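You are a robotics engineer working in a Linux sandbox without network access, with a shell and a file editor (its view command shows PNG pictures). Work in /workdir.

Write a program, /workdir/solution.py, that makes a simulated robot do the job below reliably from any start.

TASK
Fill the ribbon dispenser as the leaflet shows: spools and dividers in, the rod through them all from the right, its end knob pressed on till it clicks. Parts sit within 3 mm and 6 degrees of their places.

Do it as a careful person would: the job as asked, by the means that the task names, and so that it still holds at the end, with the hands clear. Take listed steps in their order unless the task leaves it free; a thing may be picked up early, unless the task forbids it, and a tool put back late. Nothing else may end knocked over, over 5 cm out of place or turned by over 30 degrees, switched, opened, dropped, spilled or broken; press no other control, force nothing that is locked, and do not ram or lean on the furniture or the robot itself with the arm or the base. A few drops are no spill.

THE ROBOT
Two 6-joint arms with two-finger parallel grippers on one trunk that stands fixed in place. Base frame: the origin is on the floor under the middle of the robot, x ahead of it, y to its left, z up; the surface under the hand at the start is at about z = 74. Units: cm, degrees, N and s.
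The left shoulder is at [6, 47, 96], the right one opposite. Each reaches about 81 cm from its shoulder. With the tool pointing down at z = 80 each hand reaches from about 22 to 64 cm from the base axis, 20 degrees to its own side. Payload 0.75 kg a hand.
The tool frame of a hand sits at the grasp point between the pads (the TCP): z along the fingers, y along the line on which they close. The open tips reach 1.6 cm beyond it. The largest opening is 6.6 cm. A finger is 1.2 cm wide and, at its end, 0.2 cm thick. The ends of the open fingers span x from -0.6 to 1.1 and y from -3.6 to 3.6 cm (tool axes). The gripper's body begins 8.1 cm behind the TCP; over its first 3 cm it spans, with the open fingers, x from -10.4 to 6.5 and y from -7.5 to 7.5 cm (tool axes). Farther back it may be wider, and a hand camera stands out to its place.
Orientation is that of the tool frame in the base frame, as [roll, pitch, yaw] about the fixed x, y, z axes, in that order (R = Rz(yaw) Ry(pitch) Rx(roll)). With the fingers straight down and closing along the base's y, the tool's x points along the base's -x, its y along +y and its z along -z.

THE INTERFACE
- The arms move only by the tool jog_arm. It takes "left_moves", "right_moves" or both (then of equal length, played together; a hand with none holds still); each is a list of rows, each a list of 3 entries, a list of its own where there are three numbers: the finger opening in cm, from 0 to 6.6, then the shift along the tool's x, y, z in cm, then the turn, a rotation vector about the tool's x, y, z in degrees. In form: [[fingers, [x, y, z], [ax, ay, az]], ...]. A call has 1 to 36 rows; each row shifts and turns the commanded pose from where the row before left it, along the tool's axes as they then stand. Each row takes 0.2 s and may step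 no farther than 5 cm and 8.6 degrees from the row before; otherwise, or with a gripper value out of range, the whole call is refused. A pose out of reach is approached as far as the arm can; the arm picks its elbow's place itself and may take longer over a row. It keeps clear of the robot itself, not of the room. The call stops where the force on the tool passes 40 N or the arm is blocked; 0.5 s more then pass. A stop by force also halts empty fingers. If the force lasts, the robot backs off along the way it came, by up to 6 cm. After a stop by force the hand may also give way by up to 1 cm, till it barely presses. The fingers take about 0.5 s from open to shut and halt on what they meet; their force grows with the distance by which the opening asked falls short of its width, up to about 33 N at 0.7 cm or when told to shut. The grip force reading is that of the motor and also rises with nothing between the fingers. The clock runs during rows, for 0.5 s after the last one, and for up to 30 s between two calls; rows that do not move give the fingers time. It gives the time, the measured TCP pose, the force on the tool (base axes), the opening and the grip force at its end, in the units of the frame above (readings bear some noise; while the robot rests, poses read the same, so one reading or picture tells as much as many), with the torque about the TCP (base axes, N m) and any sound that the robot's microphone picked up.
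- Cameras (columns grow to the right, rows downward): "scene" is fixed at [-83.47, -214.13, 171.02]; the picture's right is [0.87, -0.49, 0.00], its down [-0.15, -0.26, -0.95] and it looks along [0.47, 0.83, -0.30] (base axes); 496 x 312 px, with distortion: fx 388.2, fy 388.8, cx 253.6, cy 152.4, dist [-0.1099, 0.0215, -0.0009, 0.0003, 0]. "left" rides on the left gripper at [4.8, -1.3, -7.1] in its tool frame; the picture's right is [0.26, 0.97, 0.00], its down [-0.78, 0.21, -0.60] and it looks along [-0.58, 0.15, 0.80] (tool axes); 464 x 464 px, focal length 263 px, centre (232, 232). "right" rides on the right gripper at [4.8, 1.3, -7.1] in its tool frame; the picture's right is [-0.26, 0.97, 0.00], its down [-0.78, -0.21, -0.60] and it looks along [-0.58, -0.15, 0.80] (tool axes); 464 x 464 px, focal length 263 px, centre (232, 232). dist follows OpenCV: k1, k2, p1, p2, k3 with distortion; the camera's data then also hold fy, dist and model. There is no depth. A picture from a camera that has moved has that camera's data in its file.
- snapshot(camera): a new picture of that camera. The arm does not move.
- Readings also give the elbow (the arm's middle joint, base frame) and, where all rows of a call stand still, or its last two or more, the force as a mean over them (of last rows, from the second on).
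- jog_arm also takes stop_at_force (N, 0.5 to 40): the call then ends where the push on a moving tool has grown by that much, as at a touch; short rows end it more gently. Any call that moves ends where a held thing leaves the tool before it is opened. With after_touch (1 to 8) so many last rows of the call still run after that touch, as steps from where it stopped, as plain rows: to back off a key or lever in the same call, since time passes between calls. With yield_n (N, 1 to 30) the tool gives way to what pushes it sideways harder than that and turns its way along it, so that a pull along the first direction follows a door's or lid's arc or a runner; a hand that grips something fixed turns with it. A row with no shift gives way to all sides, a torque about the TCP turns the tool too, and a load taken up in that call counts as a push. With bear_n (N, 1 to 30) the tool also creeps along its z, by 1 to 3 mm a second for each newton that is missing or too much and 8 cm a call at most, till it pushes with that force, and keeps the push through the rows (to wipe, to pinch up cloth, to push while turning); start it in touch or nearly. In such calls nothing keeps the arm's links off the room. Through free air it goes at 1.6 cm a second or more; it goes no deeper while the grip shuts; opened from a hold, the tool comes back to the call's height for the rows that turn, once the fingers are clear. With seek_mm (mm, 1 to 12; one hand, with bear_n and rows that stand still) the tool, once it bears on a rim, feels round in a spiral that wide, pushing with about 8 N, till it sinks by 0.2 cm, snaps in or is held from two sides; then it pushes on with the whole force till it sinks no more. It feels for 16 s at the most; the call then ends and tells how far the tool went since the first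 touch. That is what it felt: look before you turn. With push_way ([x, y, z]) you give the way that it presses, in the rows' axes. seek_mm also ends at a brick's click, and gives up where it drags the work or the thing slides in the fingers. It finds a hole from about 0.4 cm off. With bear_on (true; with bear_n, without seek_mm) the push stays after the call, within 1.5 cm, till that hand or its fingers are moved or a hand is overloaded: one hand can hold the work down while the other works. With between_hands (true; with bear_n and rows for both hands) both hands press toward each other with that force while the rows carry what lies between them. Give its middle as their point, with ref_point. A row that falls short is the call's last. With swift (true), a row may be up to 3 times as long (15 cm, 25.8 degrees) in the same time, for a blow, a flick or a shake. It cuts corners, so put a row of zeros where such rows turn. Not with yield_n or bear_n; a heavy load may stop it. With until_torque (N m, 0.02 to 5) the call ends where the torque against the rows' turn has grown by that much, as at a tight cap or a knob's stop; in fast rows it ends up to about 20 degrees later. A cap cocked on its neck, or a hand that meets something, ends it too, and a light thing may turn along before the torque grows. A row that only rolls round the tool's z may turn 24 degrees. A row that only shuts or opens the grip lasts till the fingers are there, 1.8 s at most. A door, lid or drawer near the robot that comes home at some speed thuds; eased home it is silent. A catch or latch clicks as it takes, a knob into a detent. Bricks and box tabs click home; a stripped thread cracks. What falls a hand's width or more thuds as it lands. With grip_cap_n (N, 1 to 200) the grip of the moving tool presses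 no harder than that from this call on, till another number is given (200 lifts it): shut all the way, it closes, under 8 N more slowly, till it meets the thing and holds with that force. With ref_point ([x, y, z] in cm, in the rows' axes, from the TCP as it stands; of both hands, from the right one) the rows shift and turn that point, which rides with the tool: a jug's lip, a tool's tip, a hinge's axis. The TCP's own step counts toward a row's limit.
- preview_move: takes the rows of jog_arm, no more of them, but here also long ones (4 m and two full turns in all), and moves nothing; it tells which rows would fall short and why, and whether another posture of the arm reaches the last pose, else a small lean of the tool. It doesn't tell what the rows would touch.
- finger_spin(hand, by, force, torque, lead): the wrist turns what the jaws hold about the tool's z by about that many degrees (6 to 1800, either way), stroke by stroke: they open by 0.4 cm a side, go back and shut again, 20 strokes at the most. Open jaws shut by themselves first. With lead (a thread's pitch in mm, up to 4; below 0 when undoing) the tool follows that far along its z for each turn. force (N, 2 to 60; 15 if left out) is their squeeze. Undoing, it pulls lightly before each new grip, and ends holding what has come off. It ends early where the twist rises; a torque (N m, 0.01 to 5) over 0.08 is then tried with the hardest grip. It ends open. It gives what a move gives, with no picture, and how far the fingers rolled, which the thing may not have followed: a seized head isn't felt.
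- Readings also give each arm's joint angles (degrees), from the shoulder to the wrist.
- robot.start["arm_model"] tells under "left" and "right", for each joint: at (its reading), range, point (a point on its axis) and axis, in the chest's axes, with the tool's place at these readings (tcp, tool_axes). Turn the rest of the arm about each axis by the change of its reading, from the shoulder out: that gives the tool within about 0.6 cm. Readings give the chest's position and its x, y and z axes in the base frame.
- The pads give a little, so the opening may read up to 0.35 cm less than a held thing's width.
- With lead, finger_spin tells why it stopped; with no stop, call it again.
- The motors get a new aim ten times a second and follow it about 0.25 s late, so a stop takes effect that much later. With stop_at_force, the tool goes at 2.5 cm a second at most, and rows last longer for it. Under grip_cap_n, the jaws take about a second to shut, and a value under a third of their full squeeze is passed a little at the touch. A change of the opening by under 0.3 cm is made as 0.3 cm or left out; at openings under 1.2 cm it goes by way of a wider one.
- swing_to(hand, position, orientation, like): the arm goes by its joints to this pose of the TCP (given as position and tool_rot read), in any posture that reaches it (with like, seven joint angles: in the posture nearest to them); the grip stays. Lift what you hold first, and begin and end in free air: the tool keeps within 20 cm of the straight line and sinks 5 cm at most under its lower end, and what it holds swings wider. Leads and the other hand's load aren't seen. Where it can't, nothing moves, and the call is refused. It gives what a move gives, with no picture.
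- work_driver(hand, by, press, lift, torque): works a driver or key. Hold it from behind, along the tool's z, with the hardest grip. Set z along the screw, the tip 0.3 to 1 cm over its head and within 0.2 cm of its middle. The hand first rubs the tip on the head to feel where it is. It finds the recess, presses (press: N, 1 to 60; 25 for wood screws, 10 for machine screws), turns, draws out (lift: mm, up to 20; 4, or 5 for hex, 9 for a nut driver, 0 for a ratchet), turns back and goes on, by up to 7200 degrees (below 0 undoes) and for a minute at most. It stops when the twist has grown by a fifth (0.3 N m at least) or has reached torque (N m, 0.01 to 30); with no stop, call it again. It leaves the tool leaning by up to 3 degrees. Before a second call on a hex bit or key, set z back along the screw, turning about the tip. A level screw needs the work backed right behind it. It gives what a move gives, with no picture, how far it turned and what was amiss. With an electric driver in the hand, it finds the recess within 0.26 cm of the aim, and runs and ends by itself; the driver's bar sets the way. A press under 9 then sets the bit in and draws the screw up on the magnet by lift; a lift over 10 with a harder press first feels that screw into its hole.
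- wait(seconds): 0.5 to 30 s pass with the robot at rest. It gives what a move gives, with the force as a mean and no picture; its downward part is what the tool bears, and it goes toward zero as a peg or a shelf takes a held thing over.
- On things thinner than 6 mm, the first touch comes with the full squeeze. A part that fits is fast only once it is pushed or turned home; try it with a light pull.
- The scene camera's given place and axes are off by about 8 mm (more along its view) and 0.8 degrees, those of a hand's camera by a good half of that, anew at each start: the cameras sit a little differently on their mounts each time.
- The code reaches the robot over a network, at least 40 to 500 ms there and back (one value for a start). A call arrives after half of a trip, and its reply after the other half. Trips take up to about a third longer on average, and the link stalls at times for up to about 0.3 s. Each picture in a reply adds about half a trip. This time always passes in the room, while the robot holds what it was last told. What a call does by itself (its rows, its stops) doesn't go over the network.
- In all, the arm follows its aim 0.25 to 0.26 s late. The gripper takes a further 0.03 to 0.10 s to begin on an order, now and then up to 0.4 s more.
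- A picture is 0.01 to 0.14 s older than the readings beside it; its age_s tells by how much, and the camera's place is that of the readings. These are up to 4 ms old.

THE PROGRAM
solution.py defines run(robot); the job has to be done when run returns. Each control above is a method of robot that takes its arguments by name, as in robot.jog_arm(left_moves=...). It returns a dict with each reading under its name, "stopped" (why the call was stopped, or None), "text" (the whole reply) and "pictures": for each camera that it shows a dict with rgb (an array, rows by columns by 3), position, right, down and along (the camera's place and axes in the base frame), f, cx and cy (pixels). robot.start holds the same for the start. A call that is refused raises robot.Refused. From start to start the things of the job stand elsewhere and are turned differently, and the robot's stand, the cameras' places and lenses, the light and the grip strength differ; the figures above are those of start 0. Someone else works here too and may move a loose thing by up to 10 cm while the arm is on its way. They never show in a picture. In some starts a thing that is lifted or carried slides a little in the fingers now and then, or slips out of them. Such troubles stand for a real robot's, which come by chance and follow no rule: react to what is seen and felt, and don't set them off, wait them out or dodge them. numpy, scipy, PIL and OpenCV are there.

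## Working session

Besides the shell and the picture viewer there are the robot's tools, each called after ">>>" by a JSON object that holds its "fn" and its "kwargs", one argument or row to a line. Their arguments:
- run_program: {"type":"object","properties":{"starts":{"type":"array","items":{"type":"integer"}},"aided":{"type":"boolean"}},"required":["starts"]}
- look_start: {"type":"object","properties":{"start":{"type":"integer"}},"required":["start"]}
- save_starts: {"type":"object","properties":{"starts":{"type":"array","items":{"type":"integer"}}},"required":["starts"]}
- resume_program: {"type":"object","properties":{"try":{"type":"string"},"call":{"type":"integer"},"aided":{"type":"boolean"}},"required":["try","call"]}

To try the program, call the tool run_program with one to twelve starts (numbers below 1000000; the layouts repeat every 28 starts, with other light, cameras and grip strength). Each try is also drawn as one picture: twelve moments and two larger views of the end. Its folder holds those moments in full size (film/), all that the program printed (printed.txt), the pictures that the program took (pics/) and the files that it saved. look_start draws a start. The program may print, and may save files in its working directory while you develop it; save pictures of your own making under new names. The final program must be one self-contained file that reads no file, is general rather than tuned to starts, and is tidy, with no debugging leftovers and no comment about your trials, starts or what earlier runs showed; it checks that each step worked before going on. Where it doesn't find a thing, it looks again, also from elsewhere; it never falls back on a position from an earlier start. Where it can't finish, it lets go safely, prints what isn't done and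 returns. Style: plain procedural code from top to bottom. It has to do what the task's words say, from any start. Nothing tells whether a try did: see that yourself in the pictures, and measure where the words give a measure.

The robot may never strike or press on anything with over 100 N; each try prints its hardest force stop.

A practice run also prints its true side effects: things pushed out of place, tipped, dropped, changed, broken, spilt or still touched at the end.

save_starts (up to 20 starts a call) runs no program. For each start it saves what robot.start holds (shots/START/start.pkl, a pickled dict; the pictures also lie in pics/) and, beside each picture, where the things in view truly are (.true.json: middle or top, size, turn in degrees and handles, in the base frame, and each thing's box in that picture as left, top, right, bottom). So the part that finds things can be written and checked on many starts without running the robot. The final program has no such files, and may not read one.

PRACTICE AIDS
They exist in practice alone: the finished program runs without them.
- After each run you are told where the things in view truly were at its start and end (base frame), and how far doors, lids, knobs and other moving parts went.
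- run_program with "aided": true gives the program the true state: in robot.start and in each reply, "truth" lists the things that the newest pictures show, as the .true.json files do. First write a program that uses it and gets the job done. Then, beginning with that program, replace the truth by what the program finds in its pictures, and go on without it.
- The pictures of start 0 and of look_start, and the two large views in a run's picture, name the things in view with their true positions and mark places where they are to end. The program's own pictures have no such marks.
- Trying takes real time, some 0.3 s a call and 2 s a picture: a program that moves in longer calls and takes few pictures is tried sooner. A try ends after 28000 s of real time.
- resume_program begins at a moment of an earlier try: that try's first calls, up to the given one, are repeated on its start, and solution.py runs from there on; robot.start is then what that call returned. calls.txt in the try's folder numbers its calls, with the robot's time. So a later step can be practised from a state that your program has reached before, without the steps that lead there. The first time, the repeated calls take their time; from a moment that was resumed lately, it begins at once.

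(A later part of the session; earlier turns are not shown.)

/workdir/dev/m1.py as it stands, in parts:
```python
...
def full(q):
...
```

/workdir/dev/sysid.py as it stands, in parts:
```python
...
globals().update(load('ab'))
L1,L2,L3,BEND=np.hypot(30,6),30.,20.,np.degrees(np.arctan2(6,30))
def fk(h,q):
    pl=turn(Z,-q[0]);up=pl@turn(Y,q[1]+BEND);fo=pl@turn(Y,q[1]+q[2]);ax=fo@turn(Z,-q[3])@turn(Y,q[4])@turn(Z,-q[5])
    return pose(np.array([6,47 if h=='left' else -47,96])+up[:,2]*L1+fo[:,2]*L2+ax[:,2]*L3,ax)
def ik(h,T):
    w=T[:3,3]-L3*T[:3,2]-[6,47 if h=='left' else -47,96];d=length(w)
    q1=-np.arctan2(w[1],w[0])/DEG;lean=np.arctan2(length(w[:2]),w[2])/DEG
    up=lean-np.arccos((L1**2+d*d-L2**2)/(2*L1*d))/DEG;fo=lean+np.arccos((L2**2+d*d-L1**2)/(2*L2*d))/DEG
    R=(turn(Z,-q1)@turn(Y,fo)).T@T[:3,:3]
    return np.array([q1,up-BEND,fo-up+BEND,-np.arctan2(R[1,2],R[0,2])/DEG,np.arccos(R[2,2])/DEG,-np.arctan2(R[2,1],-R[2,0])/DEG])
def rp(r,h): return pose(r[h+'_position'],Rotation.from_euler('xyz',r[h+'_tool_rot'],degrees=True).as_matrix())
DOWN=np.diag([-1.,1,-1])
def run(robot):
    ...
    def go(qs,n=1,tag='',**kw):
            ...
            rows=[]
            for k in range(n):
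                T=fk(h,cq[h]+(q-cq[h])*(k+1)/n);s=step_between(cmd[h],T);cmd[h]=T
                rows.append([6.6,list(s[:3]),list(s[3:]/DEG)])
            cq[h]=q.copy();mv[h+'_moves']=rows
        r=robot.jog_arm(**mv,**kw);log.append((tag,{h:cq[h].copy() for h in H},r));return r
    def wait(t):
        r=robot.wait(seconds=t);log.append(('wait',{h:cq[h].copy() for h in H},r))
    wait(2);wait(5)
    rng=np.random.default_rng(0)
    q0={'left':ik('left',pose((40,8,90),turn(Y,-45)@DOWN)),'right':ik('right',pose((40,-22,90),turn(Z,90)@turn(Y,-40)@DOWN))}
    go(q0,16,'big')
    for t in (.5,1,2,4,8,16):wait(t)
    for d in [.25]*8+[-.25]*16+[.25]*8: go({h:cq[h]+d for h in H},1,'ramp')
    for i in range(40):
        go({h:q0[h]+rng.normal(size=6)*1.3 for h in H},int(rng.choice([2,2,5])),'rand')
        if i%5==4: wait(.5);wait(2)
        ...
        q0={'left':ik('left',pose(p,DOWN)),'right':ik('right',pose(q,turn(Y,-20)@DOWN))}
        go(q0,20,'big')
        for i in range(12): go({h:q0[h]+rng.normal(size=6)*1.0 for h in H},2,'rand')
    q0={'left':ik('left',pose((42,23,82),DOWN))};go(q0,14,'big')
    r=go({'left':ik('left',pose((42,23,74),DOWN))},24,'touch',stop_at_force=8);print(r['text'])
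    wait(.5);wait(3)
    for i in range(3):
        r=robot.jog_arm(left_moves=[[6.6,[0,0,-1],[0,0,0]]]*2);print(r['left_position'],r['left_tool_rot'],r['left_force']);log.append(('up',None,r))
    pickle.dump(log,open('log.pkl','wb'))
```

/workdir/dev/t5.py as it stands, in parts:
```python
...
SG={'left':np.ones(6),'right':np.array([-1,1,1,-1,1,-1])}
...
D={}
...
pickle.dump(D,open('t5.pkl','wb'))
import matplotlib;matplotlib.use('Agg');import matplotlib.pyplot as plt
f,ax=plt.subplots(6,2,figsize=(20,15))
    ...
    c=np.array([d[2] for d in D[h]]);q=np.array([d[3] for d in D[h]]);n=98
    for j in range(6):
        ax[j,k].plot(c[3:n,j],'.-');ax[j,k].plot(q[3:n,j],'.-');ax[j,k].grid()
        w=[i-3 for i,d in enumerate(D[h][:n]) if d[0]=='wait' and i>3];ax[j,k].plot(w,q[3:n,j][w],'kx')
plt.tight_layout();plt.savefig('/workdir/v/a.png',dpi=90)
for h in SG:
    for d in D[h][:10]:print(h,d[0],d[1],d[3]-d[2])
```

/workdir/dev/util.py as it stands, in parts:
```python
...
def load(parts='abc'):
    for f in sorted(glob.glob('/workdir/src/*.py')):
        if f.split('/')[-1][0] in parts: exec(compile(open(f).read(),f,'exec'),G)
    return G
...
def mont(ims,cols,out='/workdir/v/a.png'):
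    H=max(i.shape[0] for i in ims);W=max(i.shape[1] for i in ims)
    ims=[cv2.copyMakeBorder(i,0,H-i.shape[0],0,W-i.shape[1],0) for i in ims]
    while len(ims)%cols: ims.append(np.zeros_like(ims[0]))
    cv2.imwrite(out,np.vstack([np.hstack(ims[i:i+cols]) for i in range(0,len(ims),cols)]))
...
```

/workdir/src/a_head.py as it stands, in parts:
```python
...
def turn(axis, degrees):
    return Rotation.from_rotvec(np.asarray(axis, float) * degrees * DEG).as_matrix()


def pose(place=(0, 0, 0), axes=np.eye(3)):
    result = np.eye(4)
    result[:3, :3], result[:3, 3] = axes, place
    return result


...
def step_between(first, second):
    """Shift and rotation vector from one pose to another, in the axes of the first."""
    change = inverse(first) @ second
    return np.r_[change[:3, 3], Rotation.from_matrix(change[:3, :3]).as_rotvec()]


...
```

View /workdir/v/a.png

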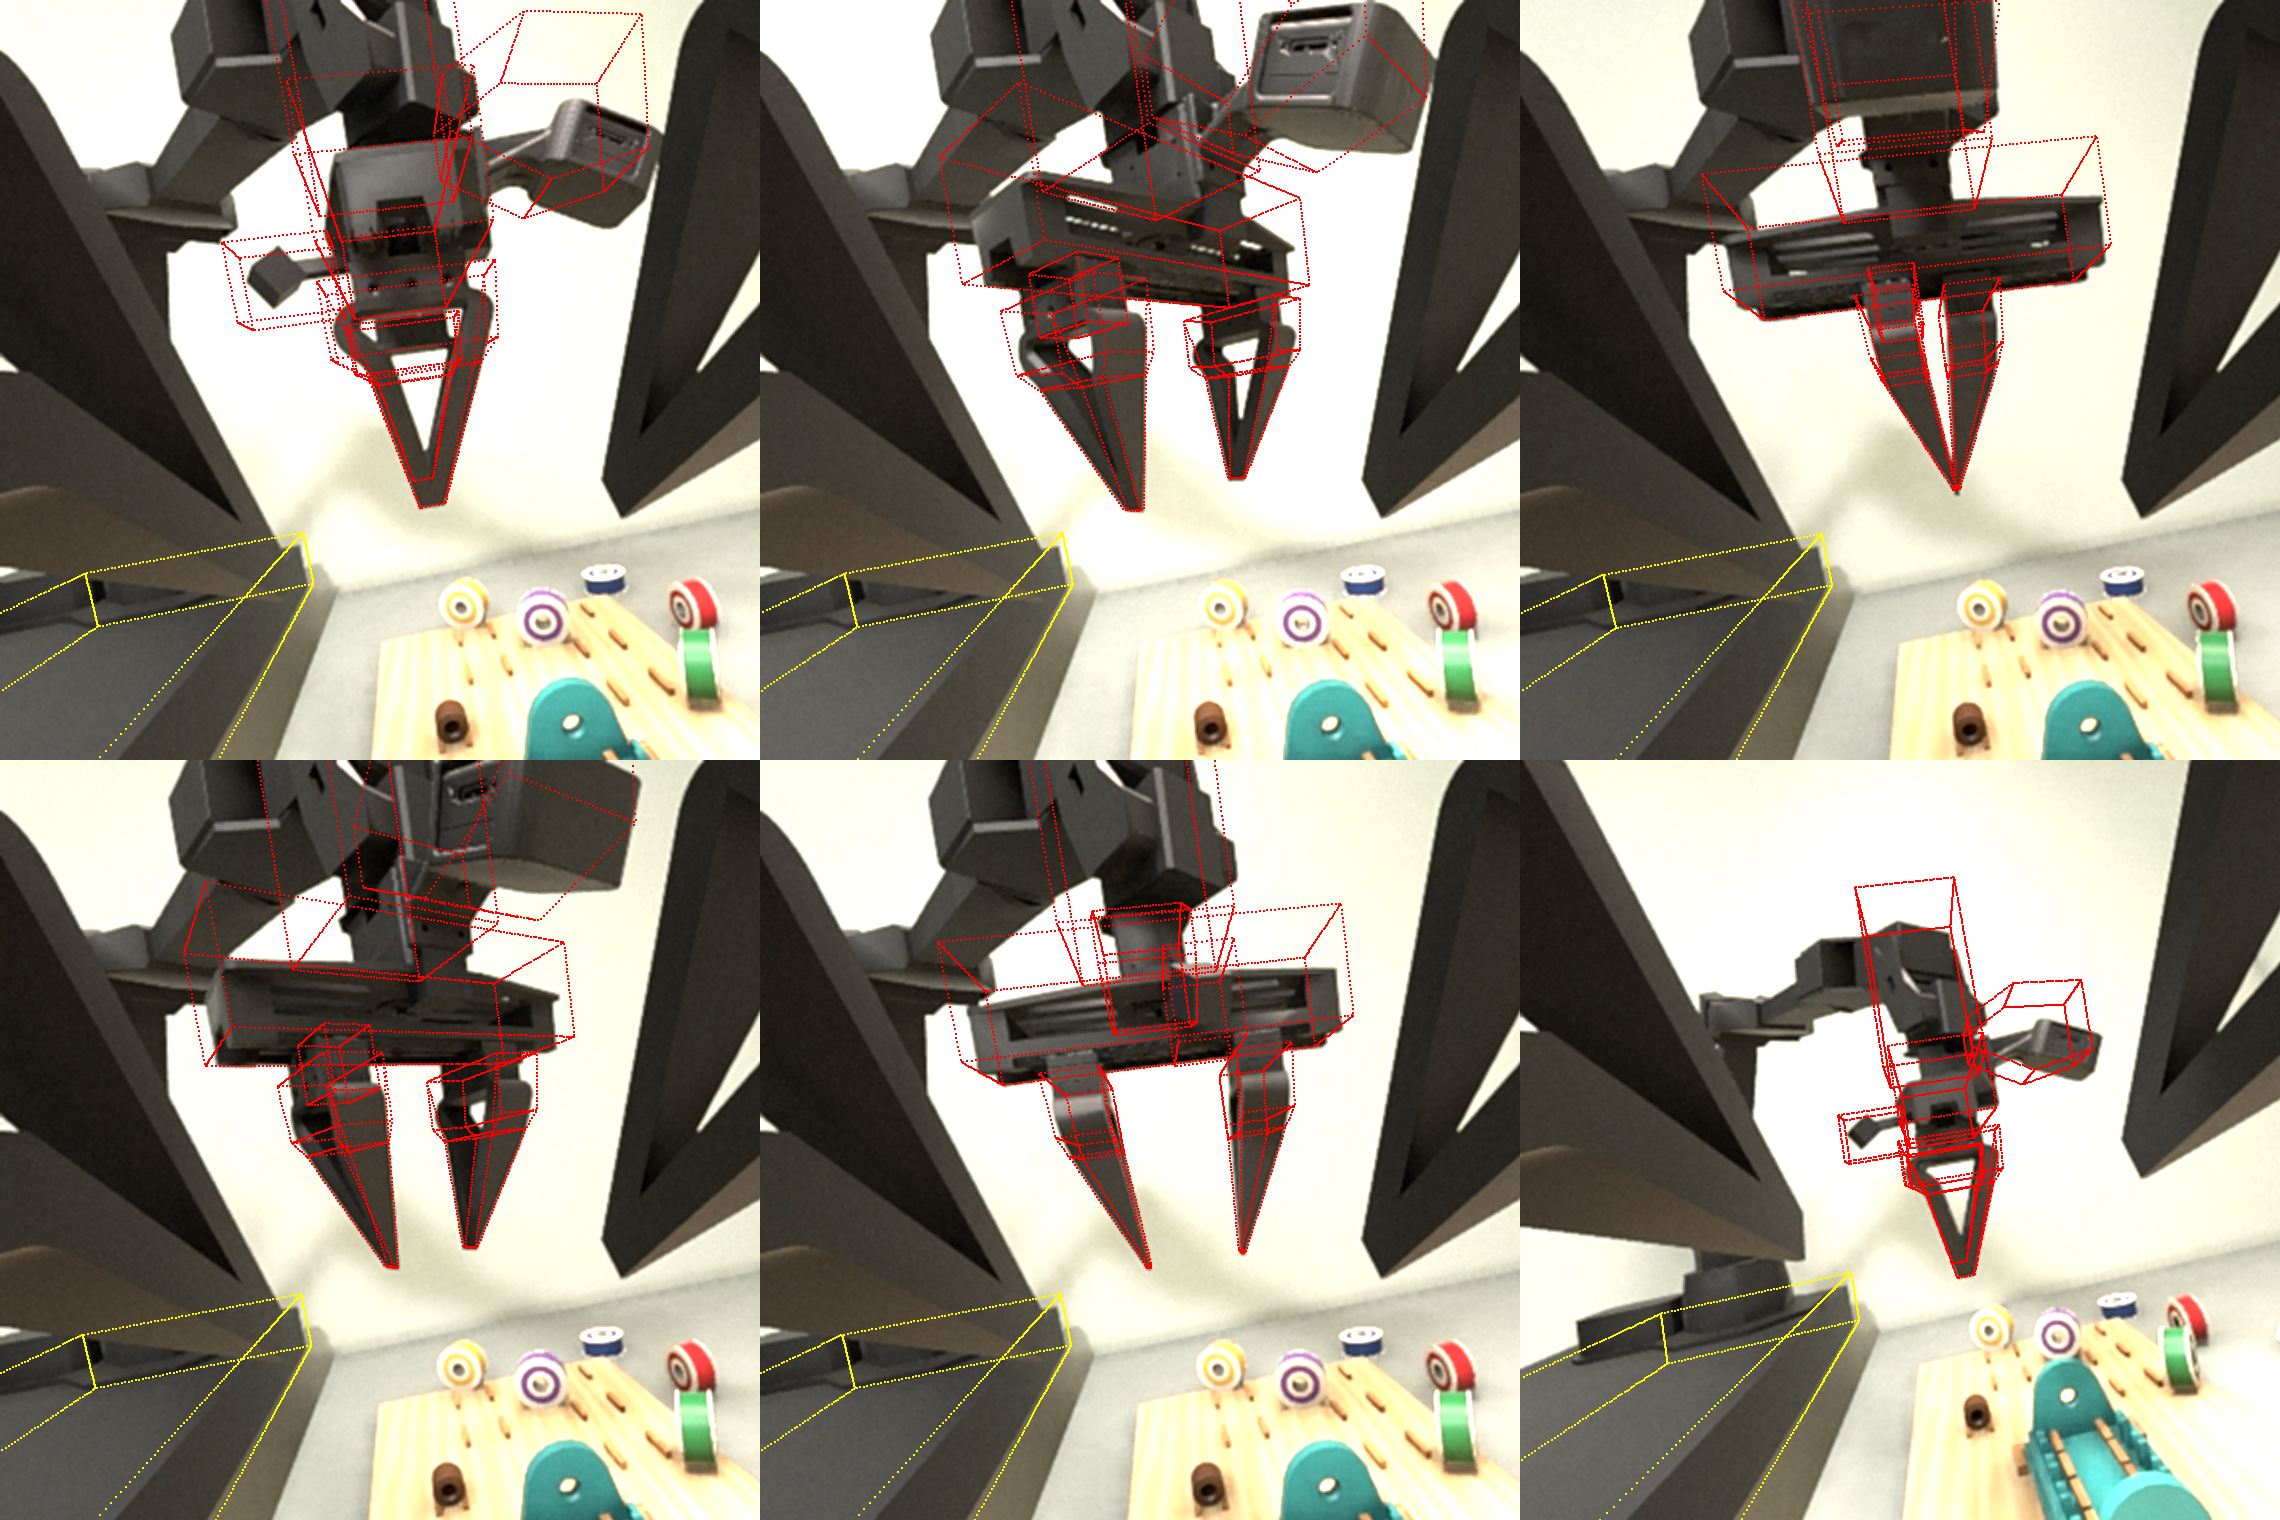

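```bash
cd /workdir/dev && python3 - <<'EOF'
s=open('t5.py').read()
s=s[:s.index('import matplotlib')]+'''
ims=[]
for j in range(6):
    h='left';n=98
    c=np.array([d[2] for d in D[h]])[3:n,j];q=np.array([d[3] for d in D[h]])[3:n,j]
    im=np.full((300,800,3),255,np.uint8);m=c[0]
    for g in range(-3,4): cv2.line(im,(0,150-g*45),(800,150-g*45),(220,220,220))
    for a,col in ((c,(255,0,0)),(q,(0,0,255))):
        P=np.c_[np.arange(len(a))*8+10,150-(a-m)*45].astype(np.int32);cv2.polylines(im,[P],False,col,1,16)
        for p,d in zip(P,D[h][3:]): cv2.circle(im,tuple(map(int,p)),2,(0,0,0) if d[0]=='wait' else col,-1)
    ims.append(im)
mont(ims,2)
for h in SG:
    for d in D[h][:10]:print(h,d[0],d[1],d[3]-d[2])
'''
open('t5.py','w').write(s)
EOF
python3 t5.py
```

```text
30.583067210467952 29.996111414648396 19.97416581487197 11.234671299100965
[30.6  30.01 19.98 11.21] 0.025565366560074406
left start 0.0 [ 0.  0. -0. -0.  0.  0.]
left wait 2.6 [ 0.07  0.06 -0.05 -0.19  0.04  0.07]
left wait 8.1 [ 0.09  0.07 -0.04 -0.19  0.03  0.09]
left big 12.0 [ 0.12  0.17 -0.67  0.1   1.08 -0.51]
left wait 13.1 [ 0.13  0.17 -0.53 -0.35  0.51 -0.26]
left wait 14.7 [ 0.13  0.16 -0.45 -0.4   0.47 -0.18]
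left wait 17.2 [ 0.09  0.19 -0.46 -0.28  0.44 -0.35]
left wait 21.8 [ 0.12  0.22 -0.36 -0.37  0.42 -0.26]
left wait 30.3 [ 0.13  0.3  -0.32 -0.43  0.49 -0.2 ]
left wait 46.9 [ 0.1   0.31 -0.17 -0.42  0.39 -0.2 ]
right start 0.0 [-0.  0.  0.  0.  0. -0.]
right wait 2.6 [ 0.01 -0.06  0.11 -0.06 -0.12  0.01]
right wait 8.1 [ 0.01 -0.03  0.03 -0.06 -0.08  0.01]
right big 12.0 [-0.47  0.76 -0.14 -0.55  0.03  0.22]
right wait 13.1 [-0.38  0.75 -0.   -1.02  0.03  0.6 ]
right wait 14.7 [-0.36  0.73  0.04 -1.02  0.03  0.63]
right wait 17.2 [-0.32  0.68  0.1  -1.03  0.04  0.67]
right wait 21.8 [-0.26  0.6   0.18 -1.03  0.02  0.64]
right wait 30.3 [-0.21  0.46  0.3  -1.04 -0.03  0.67]
right wait 46.9 [-0.17  0.3   0.36 -1.   -0.04  0.61]
```

View /workdir/v/a.png

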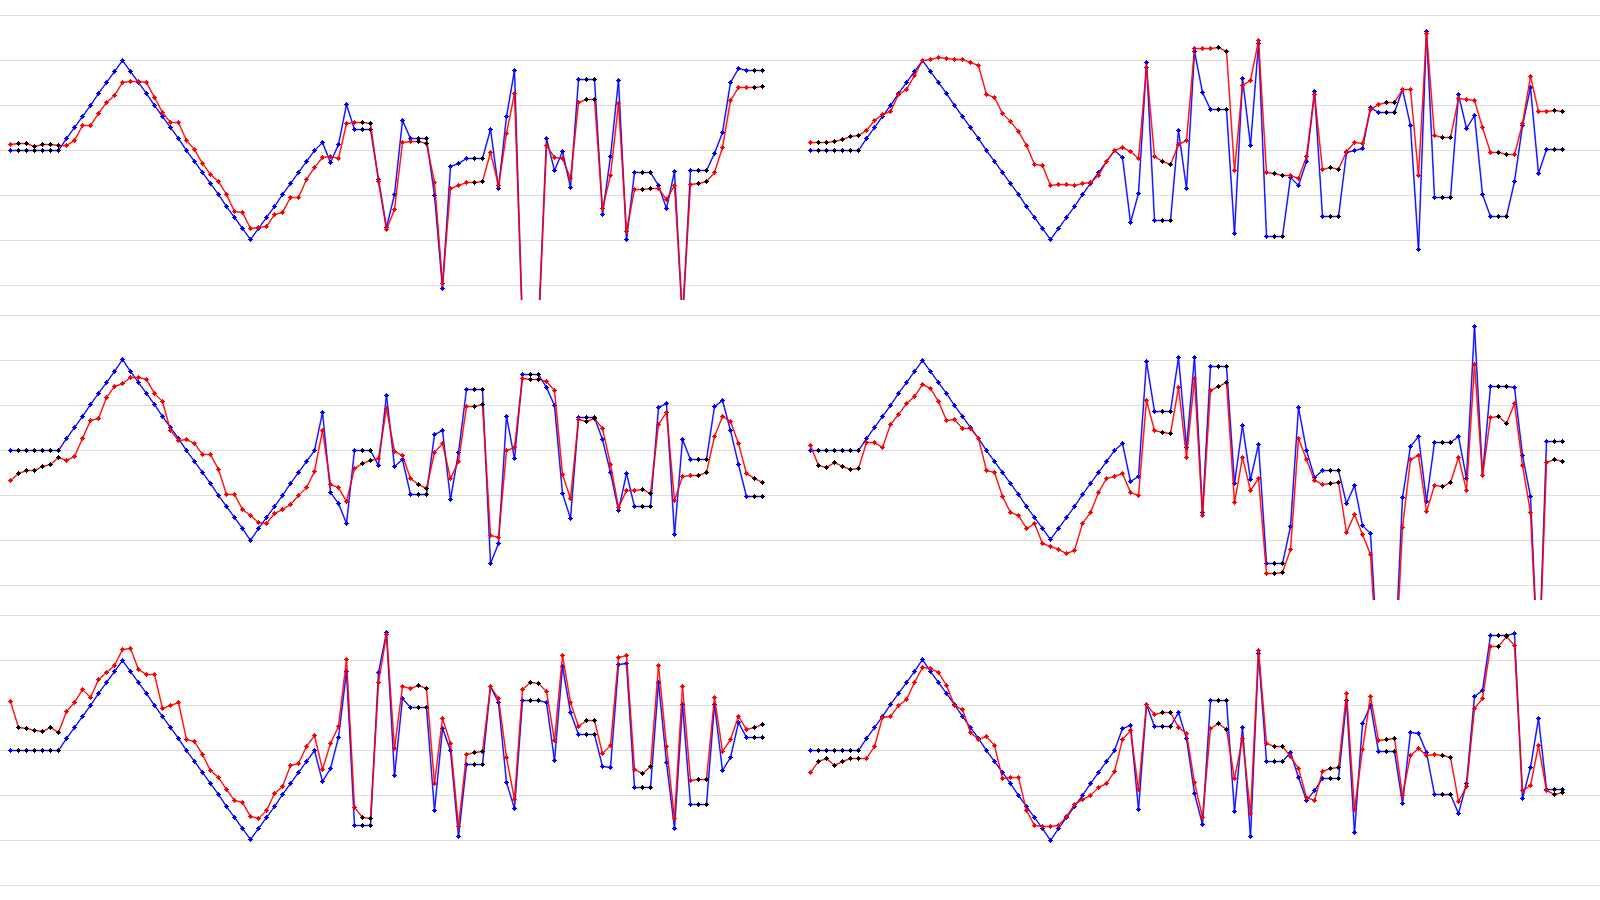

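```bash
cd /workdir/dev && cat > t6.py <<'EOF'
from sysid import *
import sysid
from scipy.optimize import least_squares
np.set_printoptions(suppress=True,linewidth=200,precision=2)
log=[l for l in pickle.load(open('/workdir/runs/007_start0/log.pkl','rb')) if l[1]]
D=pickle.load(open('t5.pkl','rb'))
sysid.L1,sysid.L2,sysid.L3,sysid.BEND=30.6,30.0,19.98,11.22
SG={'left':np.ones(6),'right':np.array([-1,1,1,-1,1,-1])}
rq=lambda r,h:np.array(r[h+'_joint angles'])[[0,1,3,4,5,6]]*SG[h]
def jac(h,q):
    T=fk(h,q);return np.array([step_between(T,fk(h,q+e*1e-3))*1e3 for e in np.eye(6)]).T
def best(r,h):
    q=rq(r,h);W=1/np.r_[[.005]*3,[.03*DEG]*3];J=jac(h,q)*W[:,None]
    return q+np.linalg.solve(J.T@J+np.eye(6)/.03**2,J.T@(step_between(fk(h,q),rp(r,h))*W))
for h in SG:
    c=np.array([d[2] for d in D[h]]);q=np.array([best(l[2],h) for l in log]);tag=[l[0] for l in log]
    for lo,hi in ((10,42),(42,98),(99,111),(112,124),(125,137)):
        idx=np.array([i for i in range(lo,hi) if tag[i] in('ramp','rand')])
        f=lambda x:(np.clip(q[idx-1],c[idx]+x[:6]-x[6:],c[idx]+x[:6]+x[6:])-q[idx]).ravel()
        s=least_squares(f,np.r_[(q[idx]-c[idx]).mean(0),np.ones(6)*.2]);R=s.fun.reshape(-1,6)
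        E=R@jac(h,q[lo]).T
        print(h,lo,q[lo].round(0),'bias',s.x[:6],'play',s.x[6:],'res',R.std(0),'tool',E.std(0)[:3])
    if h=='left':
        for i in range(18,36):print((q[i]-c[i]),(q[i]-q[i-1]),step_between(fk(h,c[i-1]),fk(h,c[i]))[:3])
EOF
python3 t6.py
```

```text
left 10 [ 63.  26.  96. -56.  50.  98.] bias [-0.1   0.68 -0.08 -0.34  0.37 -0.21] play [0.31 0.7  0.43 0.13 0.08 0.2 ] res [0.09 0.09 0.14 0.19 0.15 0.16] tool [0.09 0.06 0.04]
left 42 [ 63.  26.  97. -57.  49.  99.] bias [-0.15  0.7  -0.02 -0.37  0.28 -0.04] play [0.28 0.73 0.38 0.19 0.06 0.28] res [0.09 0.11 0.17 0.16 0.16 0.24] tool [0.09 0.07 0.07]
left 99 [ 27.  18. 110.  -1.  53.  27.] bias [ 0.    0.29 -0.24 -0.26  0.33 -0.1 ] play [0.31 0.56 0.37 0.19 0.05 0.22] res [0.11 0.08 0.1  0.13 0.12 0.15] tool [0.05 0.06 0.07]
left 112 [19. 40. 71. -1. 69. 20.] bias [ 0.05  0.92 -0.71 -0.11  0.53  0.  ] play [0.25 0.81 0.36 0.16 0.15 0.31] res [0.09 0.09 0.18 0.11 0.25 0.12] tool [0.06 0.08 0.05]
left 125 [ 16. -20. 122.   1.  77.  16.] bias [-0.01  0.08  0.1  -0.04 -0.13 -0.07] play [0.25 0.41 0.47 0.1  0.07 0.14] res [0.17 0.08 0.1  0.13 0.15 0.18] tool [0.05 0.05 0.06]
[-0.23  0.28 -0.2  -0.26  0.56 -0.06] [ 0.03  0.06  0.06 -0.01  0.11 -0.11] [-0.46 -0.11 -0.09]
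[ 0.01  0.56  0.05 -0.27  0.32  0.03] [-0.01  0.03  0.   -0.27 -0.49 -0.15] [-0.46 -0.11 -0.09]
[ 0.23  0.79  0.28 -0.52  0.46  0.07] [-0.03 -0.02 -0.02 -0.5  -0.11 -0.21] [-0.46 -0.11 -0.09]
[ 0.16  1.02  0.26 -0.33  0.66 -0.07] [-0.32 -0.03 -0.27 -0.06 -0.06 -0.39] [-0.46 -0.1  -0.09]
[ 0.05  1.27  0.27 -0.14  0.18 -0.02] [-0.35 -0.   -0.24 -0.06 -0.73 -0.21] [-0.47 -0.1  -0.08]
[ 0.1   1.46 -0.11  0.11  0.5  -0.27] [-0.2  -0.06 -0.63 -0.    0.07 -0.5 ] [-0.47 -0.1  -0.08]
[ 0.35  1.65 -0.1   0.14  0.84 -0.16] [-0.   -0.06 -0.24 -0.22  0.1  -0.14] [-0.47 -0.09 -0.08]
[ 0.2   1.26  0.14 -0.29  0.29  0.12] [-0.4  -0.64 -0.01 -0.68 -0.8   0.03] [-0.47 -0.09 -0.08]
[ 0.26  1.46  0.29 -0.15  0.54  0.24] [-0.18 -0.05 -0.1  -0.1  -0.   -0.13] [-0.48 -0.09 -0.08]
[ 0.19  1.34  0.35 -0.48  0.42 -0.2 ] [-0.32 -0.37 -0.19 -0.58 -0.37 -0.69] [-0.48 -0.08 -0.08]
[ 0.19  1.39  0.61 -0.54  0.28  0.04] [-0.25 -0.2   0.01 -0.31 -0.39 -0.01] [-0.48 -0.08 -0.08]
[ 0.27  1.42  0.5  -0.3   0.42  0.22] [-0.16 -0.22 -0.36 -0.01 -0.12 -0.07] [-0.48 -0.08 -0.08]
[ 0.25  1.35  0.26 -0.45  0.35 -0.16] [-0.27 -0.32 -0.5  -0.39 -0.32 -0.63] [-0.49 -0.07 -0.08]
[ 0.11  1.17  0.51 -0.07  0.32 -0.28] [-0.39 -0.43  0.    0.12 -0.27 -0.37] [-0.49 -0.07 -0.08]
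[ 0.34  1.4   0.4  -0.24  0.58 -0.05] [-0.02 -0.02 -0.36 -0.41  0.01 -0.02] [-0.49 -0.07 -0.08]
[ 0.25  1.22  0.51 -0.09  0.52  0.21] [-0.34 -0.43 -0.14 -0.1  -0.31  0.01] [-0.49 -0.06 -0.08]
[ 0.02  1.    0.08 -0.35  0.26 -0.05] [ 0.02  0.03 -0.18 -0.01 -0.01 -0.01] [0.49 0.06 0.08]
[-0.22  0.74 -0.16 -0.7   0.14 -0.1 ] [ 0.   -0.01  0.   -0.1   0.13  0.2 ] [0.49 0.07 0.08]
right 10 [-20.  13. 116. -53.  50. 106.] bias [ 0.02  0.01  0.34 -0.87  0.17  0.67] play [0.37 0.57 0.47 0.14 0.16 0.07] res [0.1  0.11 0.12 0.16 0.18 0.13] tool [0.06 0.07 0.06]
right 42 [-18.  14. 115. -54.  49. 106.] bias [ 0.06  0.04  0.34 -0.85  0.22  0.65] play [0.28 0.64 0.51 0.15 0.11 0.19] res [0.1  0.11 0.16 0.19 0.13 0.21] tool [0.07 0.08 0.06]
right 99 [-20.   7. 118.   9.  38. -27.] bias [ 0.14 -0.04  0.46 -1.35 -0.26  0.86] play [0.29 0.58 0.46 0.09 0.02 0.04] res [0.09 0.08 0.14 0.19 0.17 0.28] tool [0.06 0.06 0.05]
right 112 [-35. -25. 139.  15.  51. -43.] bias [ 0.26 -0.55  0.53 -0.72 -0.39  0.4 ] play [0.3  0.3  0.49 0.12 0.23 0.22] res [0.11 0.16 0.13 0.15 0.15 0.23] tool [0.06 0.04 0.04]
right 125 [-10.   5.  98.   2.  57. -12.] bias [ 0.46  0.14  0.5  -1.32 -0.11  0.76] play [0.36 0.63 0.43 0.05 0.09 0.26] res [0.1  0.05 0.07 0.15 0.18 0.2 ] tool [0.07 0.07 0.04]
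```

```bash
cd /workdir && python3 - <<'EOF'
s=open('dev/sysid.py').read()
s=s.replace("L1,L2,L3,BEND=np.hypot(30,6),30.,20.,np.degrees(np.arctan2(6,30))","L1,L2,L3,BEND=30.6,30.0,19.98,11.22")
a=s.index("    wait(2);wait(5)");b=s.index("    pickle.dump(log")
s=s[:a]+'''    q0={'left':ik('left',pose((40,8,90),turn(Y,-45)@DOWN))}
    go({'left':q0['left']-3},16,'big');go(q0,3,'big')
    for i in range(6): go(q0,1,'zero')
    for i in range(14): go({'left':cq['left']+.005},1,'tiny')
    for i in range(25): go({'left':cq['left']+.04},1,'small')
    for i in range(6):
        go({'left':q0['left']-3},2,'back');go(q0,3,'again')
    for i in range(6):
        go({'left':q0['left']-3},2,'back');go(q0,15,'slow')
'''+s[b:]
open('solution.py','w').write(s)
EOF
```

```text
(no output)
```

>>> {"fn": "run_program", "kwargs": {
  "starts": [3]
}}

```text
start 3: the program ran to its end; ended at 102 s after 71 calls; force stops 0; side effects: none; picture: runs/008_start3/film.png
truly, at the start (base frame, cm): red satin spool middle [44.2, 32.8, 77.6], turned -90.0 degrees; yellow satin spool middle [32.6, 37.0, 77.4], turned -72.0 degrees; green satin spool middle [49.0, 28.8, 77.4], turned -91.0 degrees; blue satin spool middle [51.6, 42.8, 76.5], turned 24.0 degrees; purple satin spool middle [37.9, 32.0, 77.4], turned -166.0 degrees; spool divider middle [45.5, -6.2, 78.8], turned -90.0 degrees; spool divider middle [45.5, -10.7, 78.8], turned -90.0 degrees; spool divider middle [45.5, -15.2, 78.8], turned -90.0 degrees; spool divider middle [45.5, -19.7, 78.8], turned -90.0 degrees; spool rod middle [27.6, -12.8, 76.9], turned -180.0 degrees; end knob middle [29.7, 24.3, 76.3], turned -90.0 degrees; ribbon holder middle [36.7, 8.8, 78.1], turned -90.0 degrees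; ribbon dispenser board middle [36.7, 8.8, 75.5], turned -90.0 degrees; leaflet middle [72.4, 15.6, 87.3], turned -91.0 degrees
truly, at the end (base frame, cm): red satin spool middle [44.2, 32.8, 77.6], turned -90.0 degrees; yellow satin spool middle [32.6, 37.0, 77.4], turned -72.0 degrees; green satin spool middle [49.0, 28.8, 77.4], turned -91.0 degrees; blue satin spool middle [51.6, 42.8, 76.5], turned 24.0 degrees; purple satin spool middle [37.9, 32.0, 77.4], turned -166.0 degrees; spool divider middle [45.5, -6.2, 78.8], turned -90.0 degrees; spool divider middle [45.5, -10.7, 78.8], turned -90.0 degrees; spool divider middle [45.5, -15.2, 78.8], turned -90.0 degrees; spool divider middle [45.5, -19.7, 78.8], turned -90.0 degrees; spool rod middle [27.6, -12.8, 76.9], turned -180.0 degrees; end knob middle [29.7, 24.3, 76.3], turned -90.0 degrees; ribbon holder middle [36.7, 8.8, 78.1], turned -90.0 degrees; ribbon dispenser board middle [36.7, 8.8, 75.5], turned -90.0 degrees; leaflet middle [72.4, 15.6, 87.3], turned -91.0 degrees
left [ 1.894e+01 -1.000e+00  8.841e+01 -9.000e-02  9.357e+01  1.893e+01] [19.0, -1.0, 0.0, 88.4, -0.1, 93.6, 18.9]
right [-5.813e+01  4.630e+01  3.635e+01 -3.000e-02  9.879e+01 -5.763e+01] [58.1, 46.3, 0.0, 36.4, 0.1, 98.8, 57.6]
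```

```bash
cd /workdir/dev && python3 - <<'EOF'
s=open('t6.py').read()
s=s[:s.index('for h in SG:\n    c=')].replace('007_start0','008_start3')+'''
for tag,c,r in log:
    if tag!='back':print(tag,r['time'],best(r,'left')-c['left'],np.array(r['left_position'])-fk('left',c['left'])[:3,3],r['left_force'])
'''
exec(s)
EOF
```

```text
start 0.0 [ 0.01  0.01 -0.01 -0.02  0.02 -0.01] [0. 0. 0.] [0.0, -0.2, -0.1]
big 3.7 [-5.19 -2.74 -0.89  6.12  5.39 -8.18] [2.54 5.02 1.81] [0.9, 1.3, 2.2]
big 4.8 [ -8.15  -5.73  -3.6    3.15   2.54 -10.5 ] [5.7  4.42 6.6 ] [2.1, 1.2, 4.5]
zero 5.9 [ -8.14  -5.72  -3.56   3.13   2.54 -10.47] [5.69 4.43 6.57] [2.6, 0.9, 4.5]
zero 7.0 [ -8.13  -5.71  -3.54   3.12   2.55 -10.49] [5.68 4.44 6.55] [0.7, 1.1, 4.7]
zero 8.0 [ -8.14  -5.67  -3.56   3.15   2.53 -10.5 ] [5.69 4.43 6.52] [2.2, 0.8, 3.8]
zero 9.1 [ -8.14  -5.66  -3.54   3.15   2.52 -10.49] [5.68 4.43 6.5 ] [1.9, 0.5, 4.6]
zero 10.2 [ -8.14  -5.66  -3.5    3.12   2.5  -10.5 ] [5.68 4.44 6.48] [2.8, 0.6, 4.1]
zero 11.3 [ -8.12  -5.63  -3.48   3.13   2.5  -10.48] [5.66 4.43 6.44] [1.7, 1.3, 4.8]
tiny 12.4 [ -8.12  -5.64  -3.46   3.13   2.5  -10.48] [5.66 4.44 6.43] [2.1, 1.5, 3.5]
tiny 13.5 [ -8.12  -5.63  -3.45   3.13   2.53 -10.47] [5.65 4.45 6.42] [2.0, 1.7, 3.7]
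tiny 14.6 [ -8.1   -5.67  -3.36   3.13   2.55 -10.32] [5.62 4.47 6.4 ] [3.7, -0.8, 5.1]
tiny 15.7 [ -8.11  -5.67  -3.34   3.13   2.55 -10.32] [5.61 4.48 6.39] [2.9, 0.4, 4.5]
tiny 16.8 [ -8.11  -5.68  -3.3    3.11   2.52 -10.34] [5.61 4.49 6.38] [1.7, 1.7, 3.6]
tiny 17.9 [ -8.09  -5.67  -3.31   3.1    2.58 -10.33] [5.6  4.49 6.38] [3.9, -0.1, 4.6]
tiny 18.9 [ -8.11  -5.66  -3.31   3.09   2.56 -10.33] [5.62 4.5  6.37] [3.1, 1.1, 4.4]
tiny 20.0 [ -8.11  -5.66  -3.3    3.09   2.56 -10.33] [5.61 4.5  6.36] [2.2, 0.1, 3.9]
tiny 21.1 [ -8.11  -5.67  -3.28   3.07   2.57 -10.36] [5.61 4.5  6.36] [2.4, 1.4, 3.6]
tiny 22.2 [ -8.12  -5.67  -3.27   3.06   2.56 -10.36] [5.62 4.51 6.36] [3.5, -0.7, 4.0]
tiny 23.3 [ -8.12  -5.68  -3.24   3.05   2.53 -10.35] [5.61 4.51 6.35] [2.0, 0.7, 2.5]
tiny 24.4 [ -8.12  -5.68  -3.25   3.07   2.58 -10.36] [5.62 4.52 6.35] [3.3, 0.3, 3.3]
tiny 25.5 [ -8.12  -5.7   -3.23   3.05   2.55 -10.39] [5.61 4.52 6.35] [3.4, 1.2, 3.5]
tiny 26.6 [ -8.12  -5.71  -3.21   3.05   2.55 -10.39] [5.61 4.52 6.35] [2.6, -0.1, 3.5]
small 27.7 [ -8.14  -5.73  -3.28   3.51   2.93 -10.62] [5.54 4.62 6.31] [0.6, 2.0, 2.3]
small 28.8 [ -8.2   -5.79  -3.31   3.55   2.88 -10.85] [5.58 4.62 6.37] [1.9, 1.1, 3.0]
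small 29.9 [ -8.21  -5.83  -3.32   3.44   2.84 -10.8 ] [5.61 4.6  6.43] [3.1, -0.3, 3.7]
small 30.9 [ -8.25  -5.87  -3.22   3.18   2.68 -10.34] [5.67 4.6  6.45] [3.3, -0.1, 5.5]
small 32.0 [ -8.26  -5.91  -3.17   2.96   2.55 -10.16] [5.7  4.56 6.49] [3.7, -1.4, 6.4]
small 33.1 [ -8.3   -5.94  -3.16   2.92   2.48 -10.21] [5.74 4.56 6.53] [3.4, -0.2, 4.0]
small 34.2 [ -8.27  -6.    -3.13   2.89   2.96 -10.25] [5.7  4.7  6.56] [1.8, 1.7, 4.4]
small 35.3 [ -8.26  -6.03  -3.18   2.85   3.05 -10.19] [5.72 4.7  6.61] [2.2, 1.5, 4.4]
small 36.4 [ -8.3   -6.08  -3.19   2.82   2.98 -10.23] [5.75 4.68 6.66] [2.9, 1.2, 5.4]
small 37.5 [-8.29 -6.06 -3.17  2.63  2.94 -9.78] [5.79 4.65 6.66] [3.7, -1.4, 6.3]
small 38.6 [-8.34 -6.12 -3.14  2.61  2.88 -9.81] [5.81 4.66 6.7 ] [3.7, -1.1, 5.7]
small 39.7 [-8.37 -6.2  -2.98  2.61  2.86 -9.64] [5.79 4.72 6.67] [3.2, 1.1, 6.3]
small 40.8 [-8.41 -6.21 -3.05  2.78  3.04 -9.91] [5.79 4.77 6.68] [2.2, 2.7, 4.3]
small 41.9 [-8.44 -6.24 -3.09  2.75  3.05 -9.95] [5.83 4.76 6.73] [4.0, -0.9, 5.9]
small 43.0 [-8.48 -6.29 -3.05  2.62  2.93 -9.89] [5.87 4.75 6.77] [4.7, -0.3, 6.9]
small 44.0 [-8.48 -6.37 -2.98  2.52  2.91 -9.71] [5.88 4.76 6.81] [4.7, -0.8, 6.0]
small 45.1 [-8.51 -6.4  -2.83  2.27  2.68 -9.35] [5.91 4.74 6.8 ] [4.9, -1.1, 7.4]
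small 46.2 [-8.51 -6.4  -2.86  2.44  3.04 -9.47] [5.88 4.84 6.78] [1.6, 3.2, 6.1]
small 47.3 [-8.53 -6.44 -2.9   2.5   3.06 -9.54] [5.89 4.83 6.82] [2.9, 2.6, 5.7]
small 48.4 [-8.55 -6.48 -2.85  2.33  2.96 -9.28] [5.93 4.81 6.85] [4.8, -0.2, 6.3]
small 49.5 [-8.58 -6.52 -2.84  2.39  2.88 -9.33] [5.93 4.8  6.86] [4.2, 0.7, 5.3]
small 50.6 [-8.62 -6.56 -2.88  2.38  2.88 -9.43] [5.97 4.79 6.91] [2.8, 0.9, 6.0]
small 51.7 [-8.65 -6.59 -2.88  2.32  2.84 -9.45] [6.   4.78 6.95] [3.3, 1.8, 5.0]
small 52.8 [-8.68 -6.65 -2.87  2.21  2.84 -9.32] [6.04 4.79 7.01] [6.3, -0.1, 8.9]
small 54.0 [-8.7  -6.64 -2.75  2.15  2.73 -9.35] [6.04 4.8  6.93] [4.7, 0.4, 7.1]
again 56.8 [ -7.68  -5.84  -3.94   3.05   2.54 -11.49] [5.52 3.98 6.92] [-0.4, 0.9, 0.6]
again 59.6 [ -7.98  -5.89  -3.86   2.94   2.21 -11.48] [5.71 4.1  6.95] [-0.2, 0.1, 1.3]
again 62.4 [ -8.04  -5.77  -4.13   3.2    2.04 -11.98] [5.78 3.98 6.96] [0.4, -0.3, 0.9]
again 65.0 [ -8.57  -6.24  -6.35   2.82   1.55 -13.59] [6.72 3.44 8.87] [1.1, 0.0, 0.6]
again 67.7 [ -8.84  -6.74  -5.47   2.82   1.13 -13.4 ] [6.68 3.8  8.78] [1.3, -0.7, -0.1]
again 70.5 [ -8.84  -6.93  -5.97   3.03   1.44 -13.89] [6.74 3.74 9.23] [1.5, -0.6, 2.1]
slow 75.6 [ -8.8   -6.95  -5.42   2.77   1.24 -13.38] [6.64 3.84 8.95] [0.2, -0.5, 1.2]
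slow 80.9 [ -8.9   -6.91  -5.67   2.74   1.14 -13.66] [6.77 3.79 9.08] [0.4, 0.2, 2.1]
slow 86.1 [ -8.69  -6.75  -5.57   2.63   1.43 -12.88] [6.63 3.77 8.88] [1.0, 1.4, 0.5]
slow 91.3 [ -8.84  -6.93  -5.35   2.61   1.11 -13.02] [6.68 3.85 8.92] [0.3, 0.6, 1.4]
slow 96.5 [ -8.7   -6.86  -5.47   2.72   1.43 -13.11] [6.59 3.81 8.9 ] [-0.1, 0.6, 1.2]
slow 101.6 [ -8.8   -6.91  -5.89   2.83   1.39 -13.49] [6.74 3.73 9.19] [0.6, 0.0, 1.7]
```

```bash
cd /workdir && python3 - <<'EOF'
s=open('solution.py').read()
s=s.replace("    go({'left':q0['left']-3},16,'big');go(q0,3,'big')","    print(go({'right':ik('right',pose((38,-35,98),DOWN))},16,'big')['text'][-200:])\n    print(go({'left':q0['left']-3},20,'big')['text'][-200:]);go(q0,3,'big')").replace("range(6): go(q0,1,'zero')","range(2): go(q0,1,'zero')").replace("range(14): go({'left':cq['left']+.005}","range(12): go({'left':cq['left']+.012}").replace("range(25)","range(14)")
open('solution.py','w').write(s)
EOF
```

```text
(no output)
```

>>> {"fn": "run_program", "kwargs": {
  "starts": [3]
}}

```text
start 3: the program ran to its end; ended at 90 s after 55 calls; force stops 0; side effects: none; picture: runs/009_start3/film.png
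truly, at the start (base frame, cm): red satin spool middle [44.2, 32.8, 77.6], turned -90.0 degrees; yellow satin spool middle [32.6, 37.0, 77.4], turned -72.0 degrees; green satin spool middle [49.0, 28.8, 77.4], turned -91.0 degrees; blue satin spool middle [51.6, 42.8, 76.5], turned 24.0 degrees; purple satin spool middle [37.9, 32.0, 77.4], turned -166.0 degrees; spool divider middle [45.5, -6.2, 78.8], turned -90.0 degrees; spool divider middle [45.5, -10.7, 78.8], turned -90.0 degrees; spool divider middle [45.5, -15.2, 78.8], turned -90.0 degrees; spool divider middle [45.5, -19.7, 78.8], turned -90.0 degrees; spool rod middle [27.6, -12.8, 76.9], turned -180.0 degrees; end knob middle [29.7, 24.3, 76.3], turned -90.0 degrees; ribbon holder middle [36.7, 8.8, 78.1], turned -90.0 degrees; ribbon dispenser board middle [36.7, 8.8, 75.5], turned -90.0 degrees; leaflet middle [72.4, 15.6, 87.3], turned -91.0 degrees
truly, at the end (base frame, cm): red satin spool middle [44.2, 32.8, 77.6], turned -90.0 degrees; yellow satin spool middle [32.6, 37.0, 77.4], turned -72.0 degrees; green satin spool middle [49.0, 28.8, 77.4], turned -91.0 degrees; blue satin spool middle [51.6, 42.8, 76.5], turned 24.0 degrees; purple satin spool middle [37.9, 32.0, 77.4], turned -166.0 degrees; spool divider middle [45.5, -6.2, 78.8], turned -90.0 degrees; spool divider middle [45.5, -10.7, 78.8], turned -90.0 degrees; spool divider middle [45.5, -15.2, 78.8], turned -90.0 degrees; spool divider middle [45.5, -19.7, 78.8], turned -90.0 degrees; spool rod middle [27.6, -12.8, 76.9], turned -180.0 degrees; end knob middle [29.7, 24.3, 76.3], turned -90.0 degrees; ribbon holder middle [36.7, 8.8, 78.1], turned -90.0 degrees; ribbon dispenser board middle [36.7, 8.8, 75.5], turned -90.0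 degrees; leaflet middle [72.4, 15.6, 87.3], turned -91.0 degrees
left [ 1.894e+01 -1.000e+00  8.841e+01 -9.000e-02  9.357e+01  1.893e+01] [19.0, -1.0, 0.0, 88.4, -0.1, 93.6, 18.9]
right [-5.813e+01  4.630e+01  3.635e+01 -3.000e-02  9.879e+01 -5.763e+01] [58.1, 46.3, 0.0, 36.4, 0.1, 98.8, 57.6]
right_elbow: [11.3, -45.01, 126.09]
right joints allow a turn about the tool's z of: [150.0, -190.0]
chest position: [0.01, 0.01, 96.01]
chest axes: [[1.0, 0.0, 0.0], [0.0, 1.0, 0.0], [0.0, 0.0, 1.0]]
]
right_elbow: [11.2, -45.11, 126.09]
left joints allow a turn about the tool's z of: [270.0, -80.0]
chest position: [0.01, 0.01, 96.01]
chest axes: [[1.0, 0.0, 0.0], [0.0, 1.0, 0.0], [0.0, 0.0, 1.0]]
```

```bash
cd /workdir/dev && python3 - <<'EOF'
s=open('t6.py').read()
s=s[:s.index('for h in SG:\n    c=')].replace('007_start0','009_start3')+'''
for tag,c,r in log:
    if tag!='back':print(tag,best(r,'left')-c['left'],np.array(r['left_position'])-fk('left',c['left'])[:3,3],r['left_force'])
'''
exec(s)
EOF
```

```text
start [ 0.01  0.01 -0.01 -0.02  0.02 -0.01] [0. 0. 0.] [0.0, -0.2, -0.1]
big [-0.01  0.01 -0.03  0.    0.02 -0.02] [0.01 0.   0.01] [-0.7, 0.1, -0.7]
big [-0.13  0.32 -0.86  0.34  0.84 -0.98] [0.25 0.05 0.18] [-0.5, 1.2, 1.9]
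big [-0.37  0.06 -0.42 -0.87  0.15  0.12] [0.51 0.05 0.34] [0.1, 0.1, 0.2]
zero [-0.34  0.09 -0.37 -0.89  0.22  0.21] [0.49 0.08 0.3 ] [0.9, -1.4, 1.4]
zero [-0.34  0.09 -0.35 -0.88  0.2   0.18] [0.48 0.09 0.28] [0.7, 0.0, 1.6]
tiny [-0.34  0.1  -0.35 -0.88  0.22  0.17] [0.48 0.1  0.28] [0.4, 0.0, 1.3]
tiny [-0.35  0.09 -0.33 -0.9   0.18  0.18] [0.49 0.09 0.28] [0.8, -0.5, 1.6]
tiny [-0.32  0.09 -0.27 -0.91  0.19  0.17] [0.45 0.11 0.25] [0.3, 1.2, 0.8]
tiny [-0.33  0.08 -0.26 -0.91  0.18  0.17] [0.45 0.11 0.25] [0.7, -0.2, 1.6]
tiny [-0.35  0.1  -0.32 -0.66  0.16  0.13] [0.44 0.1  0.21] [0.6, 1.2, 0.8]
tiny [-0.36  0.1  -0.32 -0.64  0.13  0.11] [0.44 0.09 0.21] [1.3, -0.3, 1.6]
tiny [-0.38  0.1  -0.32 -0.64  0.16  0.11] [0.45 0.11 0.21] [-0.1, 0.8, 0.5]
tiny [-0.39  0.08 -0.29 -0.67  0.14  0.11] [0.46 0.13 0.22] [0.5, 0.0, 2.4]
tiny [-0.39  0.07 -0.28 -0.69  0.15  0.08] [0.46 0.13 0.23] [-0.1, 0.5, 1.0]
tiny [-0.39  0.08 -0.29 -0.69  0.15  0.19] [0.46 0.13 0.23] [0.9, 0.1, 1.0]
tiny [-0.39  0.06 -0.21 -0.72  0.12  0.27] [0.45 0.15 0.2 ] [0.6, 0.1, 1.3]
tiny [-0.39  0.07 -0.2  -0.75  0.13  0.24] [0.45 0.16 0.2 ] [0.7, -0.7, 1.0]
small [-0.31  0.05 -0.26 -0.48  0.7   0.09] [0.39 0.29 0.21] [-0.4, 2.5, 0.9]
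small [-0.36  0.04 -0.28 -0.38  0.49 -0.08] [0.4  0.24 0.21] [-0.4, 1.1, -0.2]
small [-0.4   0.   -0.3  -0.42  0.39 -0.11] [0.44 0.21 0.25] [0.5, -0.7, 2.4]
small [-0.44 -0.03 -0.32 -0.47  0.32 -0.17] [0.47 0.2  0.3 ] [-0.1, 1.1, 1.5]
small [-0.38 -0.05 -0.32 -0.53  0.27  0.03] [0.45 0.14 0.33] [0.4, 0.0, 2.9]
small [-0.32 -0.   -0.28 -0.49  0.71  0.02] [0.4  0.28 0.27] [-1.5, 2.1, 0.1]
small [-0.34 -0.01 -0.34 -0.52  0.72 -0.01] [0.43 0.26 0.32] [-1.1, 1.7, 1.2]
small [-0.31 -0.07 -0.32 -0.53  0.55  0.06] [0.41 0.2  0.36] [1.5, -0.5, 1.2]
small [-0.29  0.04 -0.36 -0.55  0.44  0.01] [0.39 0.13 0.28] [1.0, 0.7, 2.5]
small [-0.31  0.   -0.24 -0.58  0.36 -0.01] [0.39 0.17 0.25] [1.3, -0.5, 2.3]
small [-0.37  0.19 -0.28 -0.4   0.43 -0.  ] [0.39 0.23 0.07] [-0.9, 3.1, 1.4]
small [-0.39  0.17 -0.32 -0.41  0.4  -0.05] [0.43 0.21 0.12] [-0.2, 1.2, 1.6]
small [-0.31  0.15 -0.33 -0.44  0.34  0.02] [0.37 0.14 0.14] [0.9, -0.8, 1.1]
small [-0.33  0.13 -0.16 -0.57  0.26  0.31] [0.37 0.19 0.1 ] [0.8, -1.0, 2.1]
again [-0.3  -0.48  0.14 -0.55  0.25 -0.14] [0.3  0.27 0.45] [0.6, -0.3, 1.5]
again [-0.42 -0.34 -0.03 -0.57  0.24  0.02] [0.42 0.27 0.43] [0.5, 0.5, 1.6]
again [-0.15  0.05 -0.44 -0.85  0.33  0.23] [ 0.37 -0.03  0.37] [1.1, -0.5, 1.6]
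again [-0.43 -0.13 -0.2  -0.77  0.22  0.31] [0.5  0.2  0.37] [0.7, 0.9, 0.3]
again [-0.14  0.34 -1.27 -0.17  0.82 -0.59] [ 0.44 -0.2   0.46] [0.8, 0.9, 0.9]
again [-0.18 -0.01 -0.53 -0.76  0.46  0.09] [ 0.4  -0.01  0.46] [-0.3, -0.5, 1.7]
slow [-0.37 -0.03 -0.51 -0.48  0.41  0.19] [0.48 0.1  0.41] [0.2, 0.7, 1.1]
slow [-0.12  0.23 -0.7  -0.4   1.   -0.12] [0.35 0.09 0.3 ] [-0.3, 2.0, 0.9]
slow [-0.38 -0.06 -0.46 -0.49  0.31  0.08] [0.47 0.09 0.41] [0.4, 0.5, 0.6]
slow [-0.28  0.12 -0.53 -0.69  0.51  0.28] [0.46 0.08 0.33] [0.4, 0.4, 1.4]
slow [-0.13 -0.12 -0.21 -0.5   0.56  0.12] [0.26 0.14 0.33] [-0.6, -0.1, 1.6]
slow [-0.18 -0.13 -0.42 -0.24  0.83 -0.28] [0.3  0.18 0.42] [-1.0, 1.5, 0.4]
```

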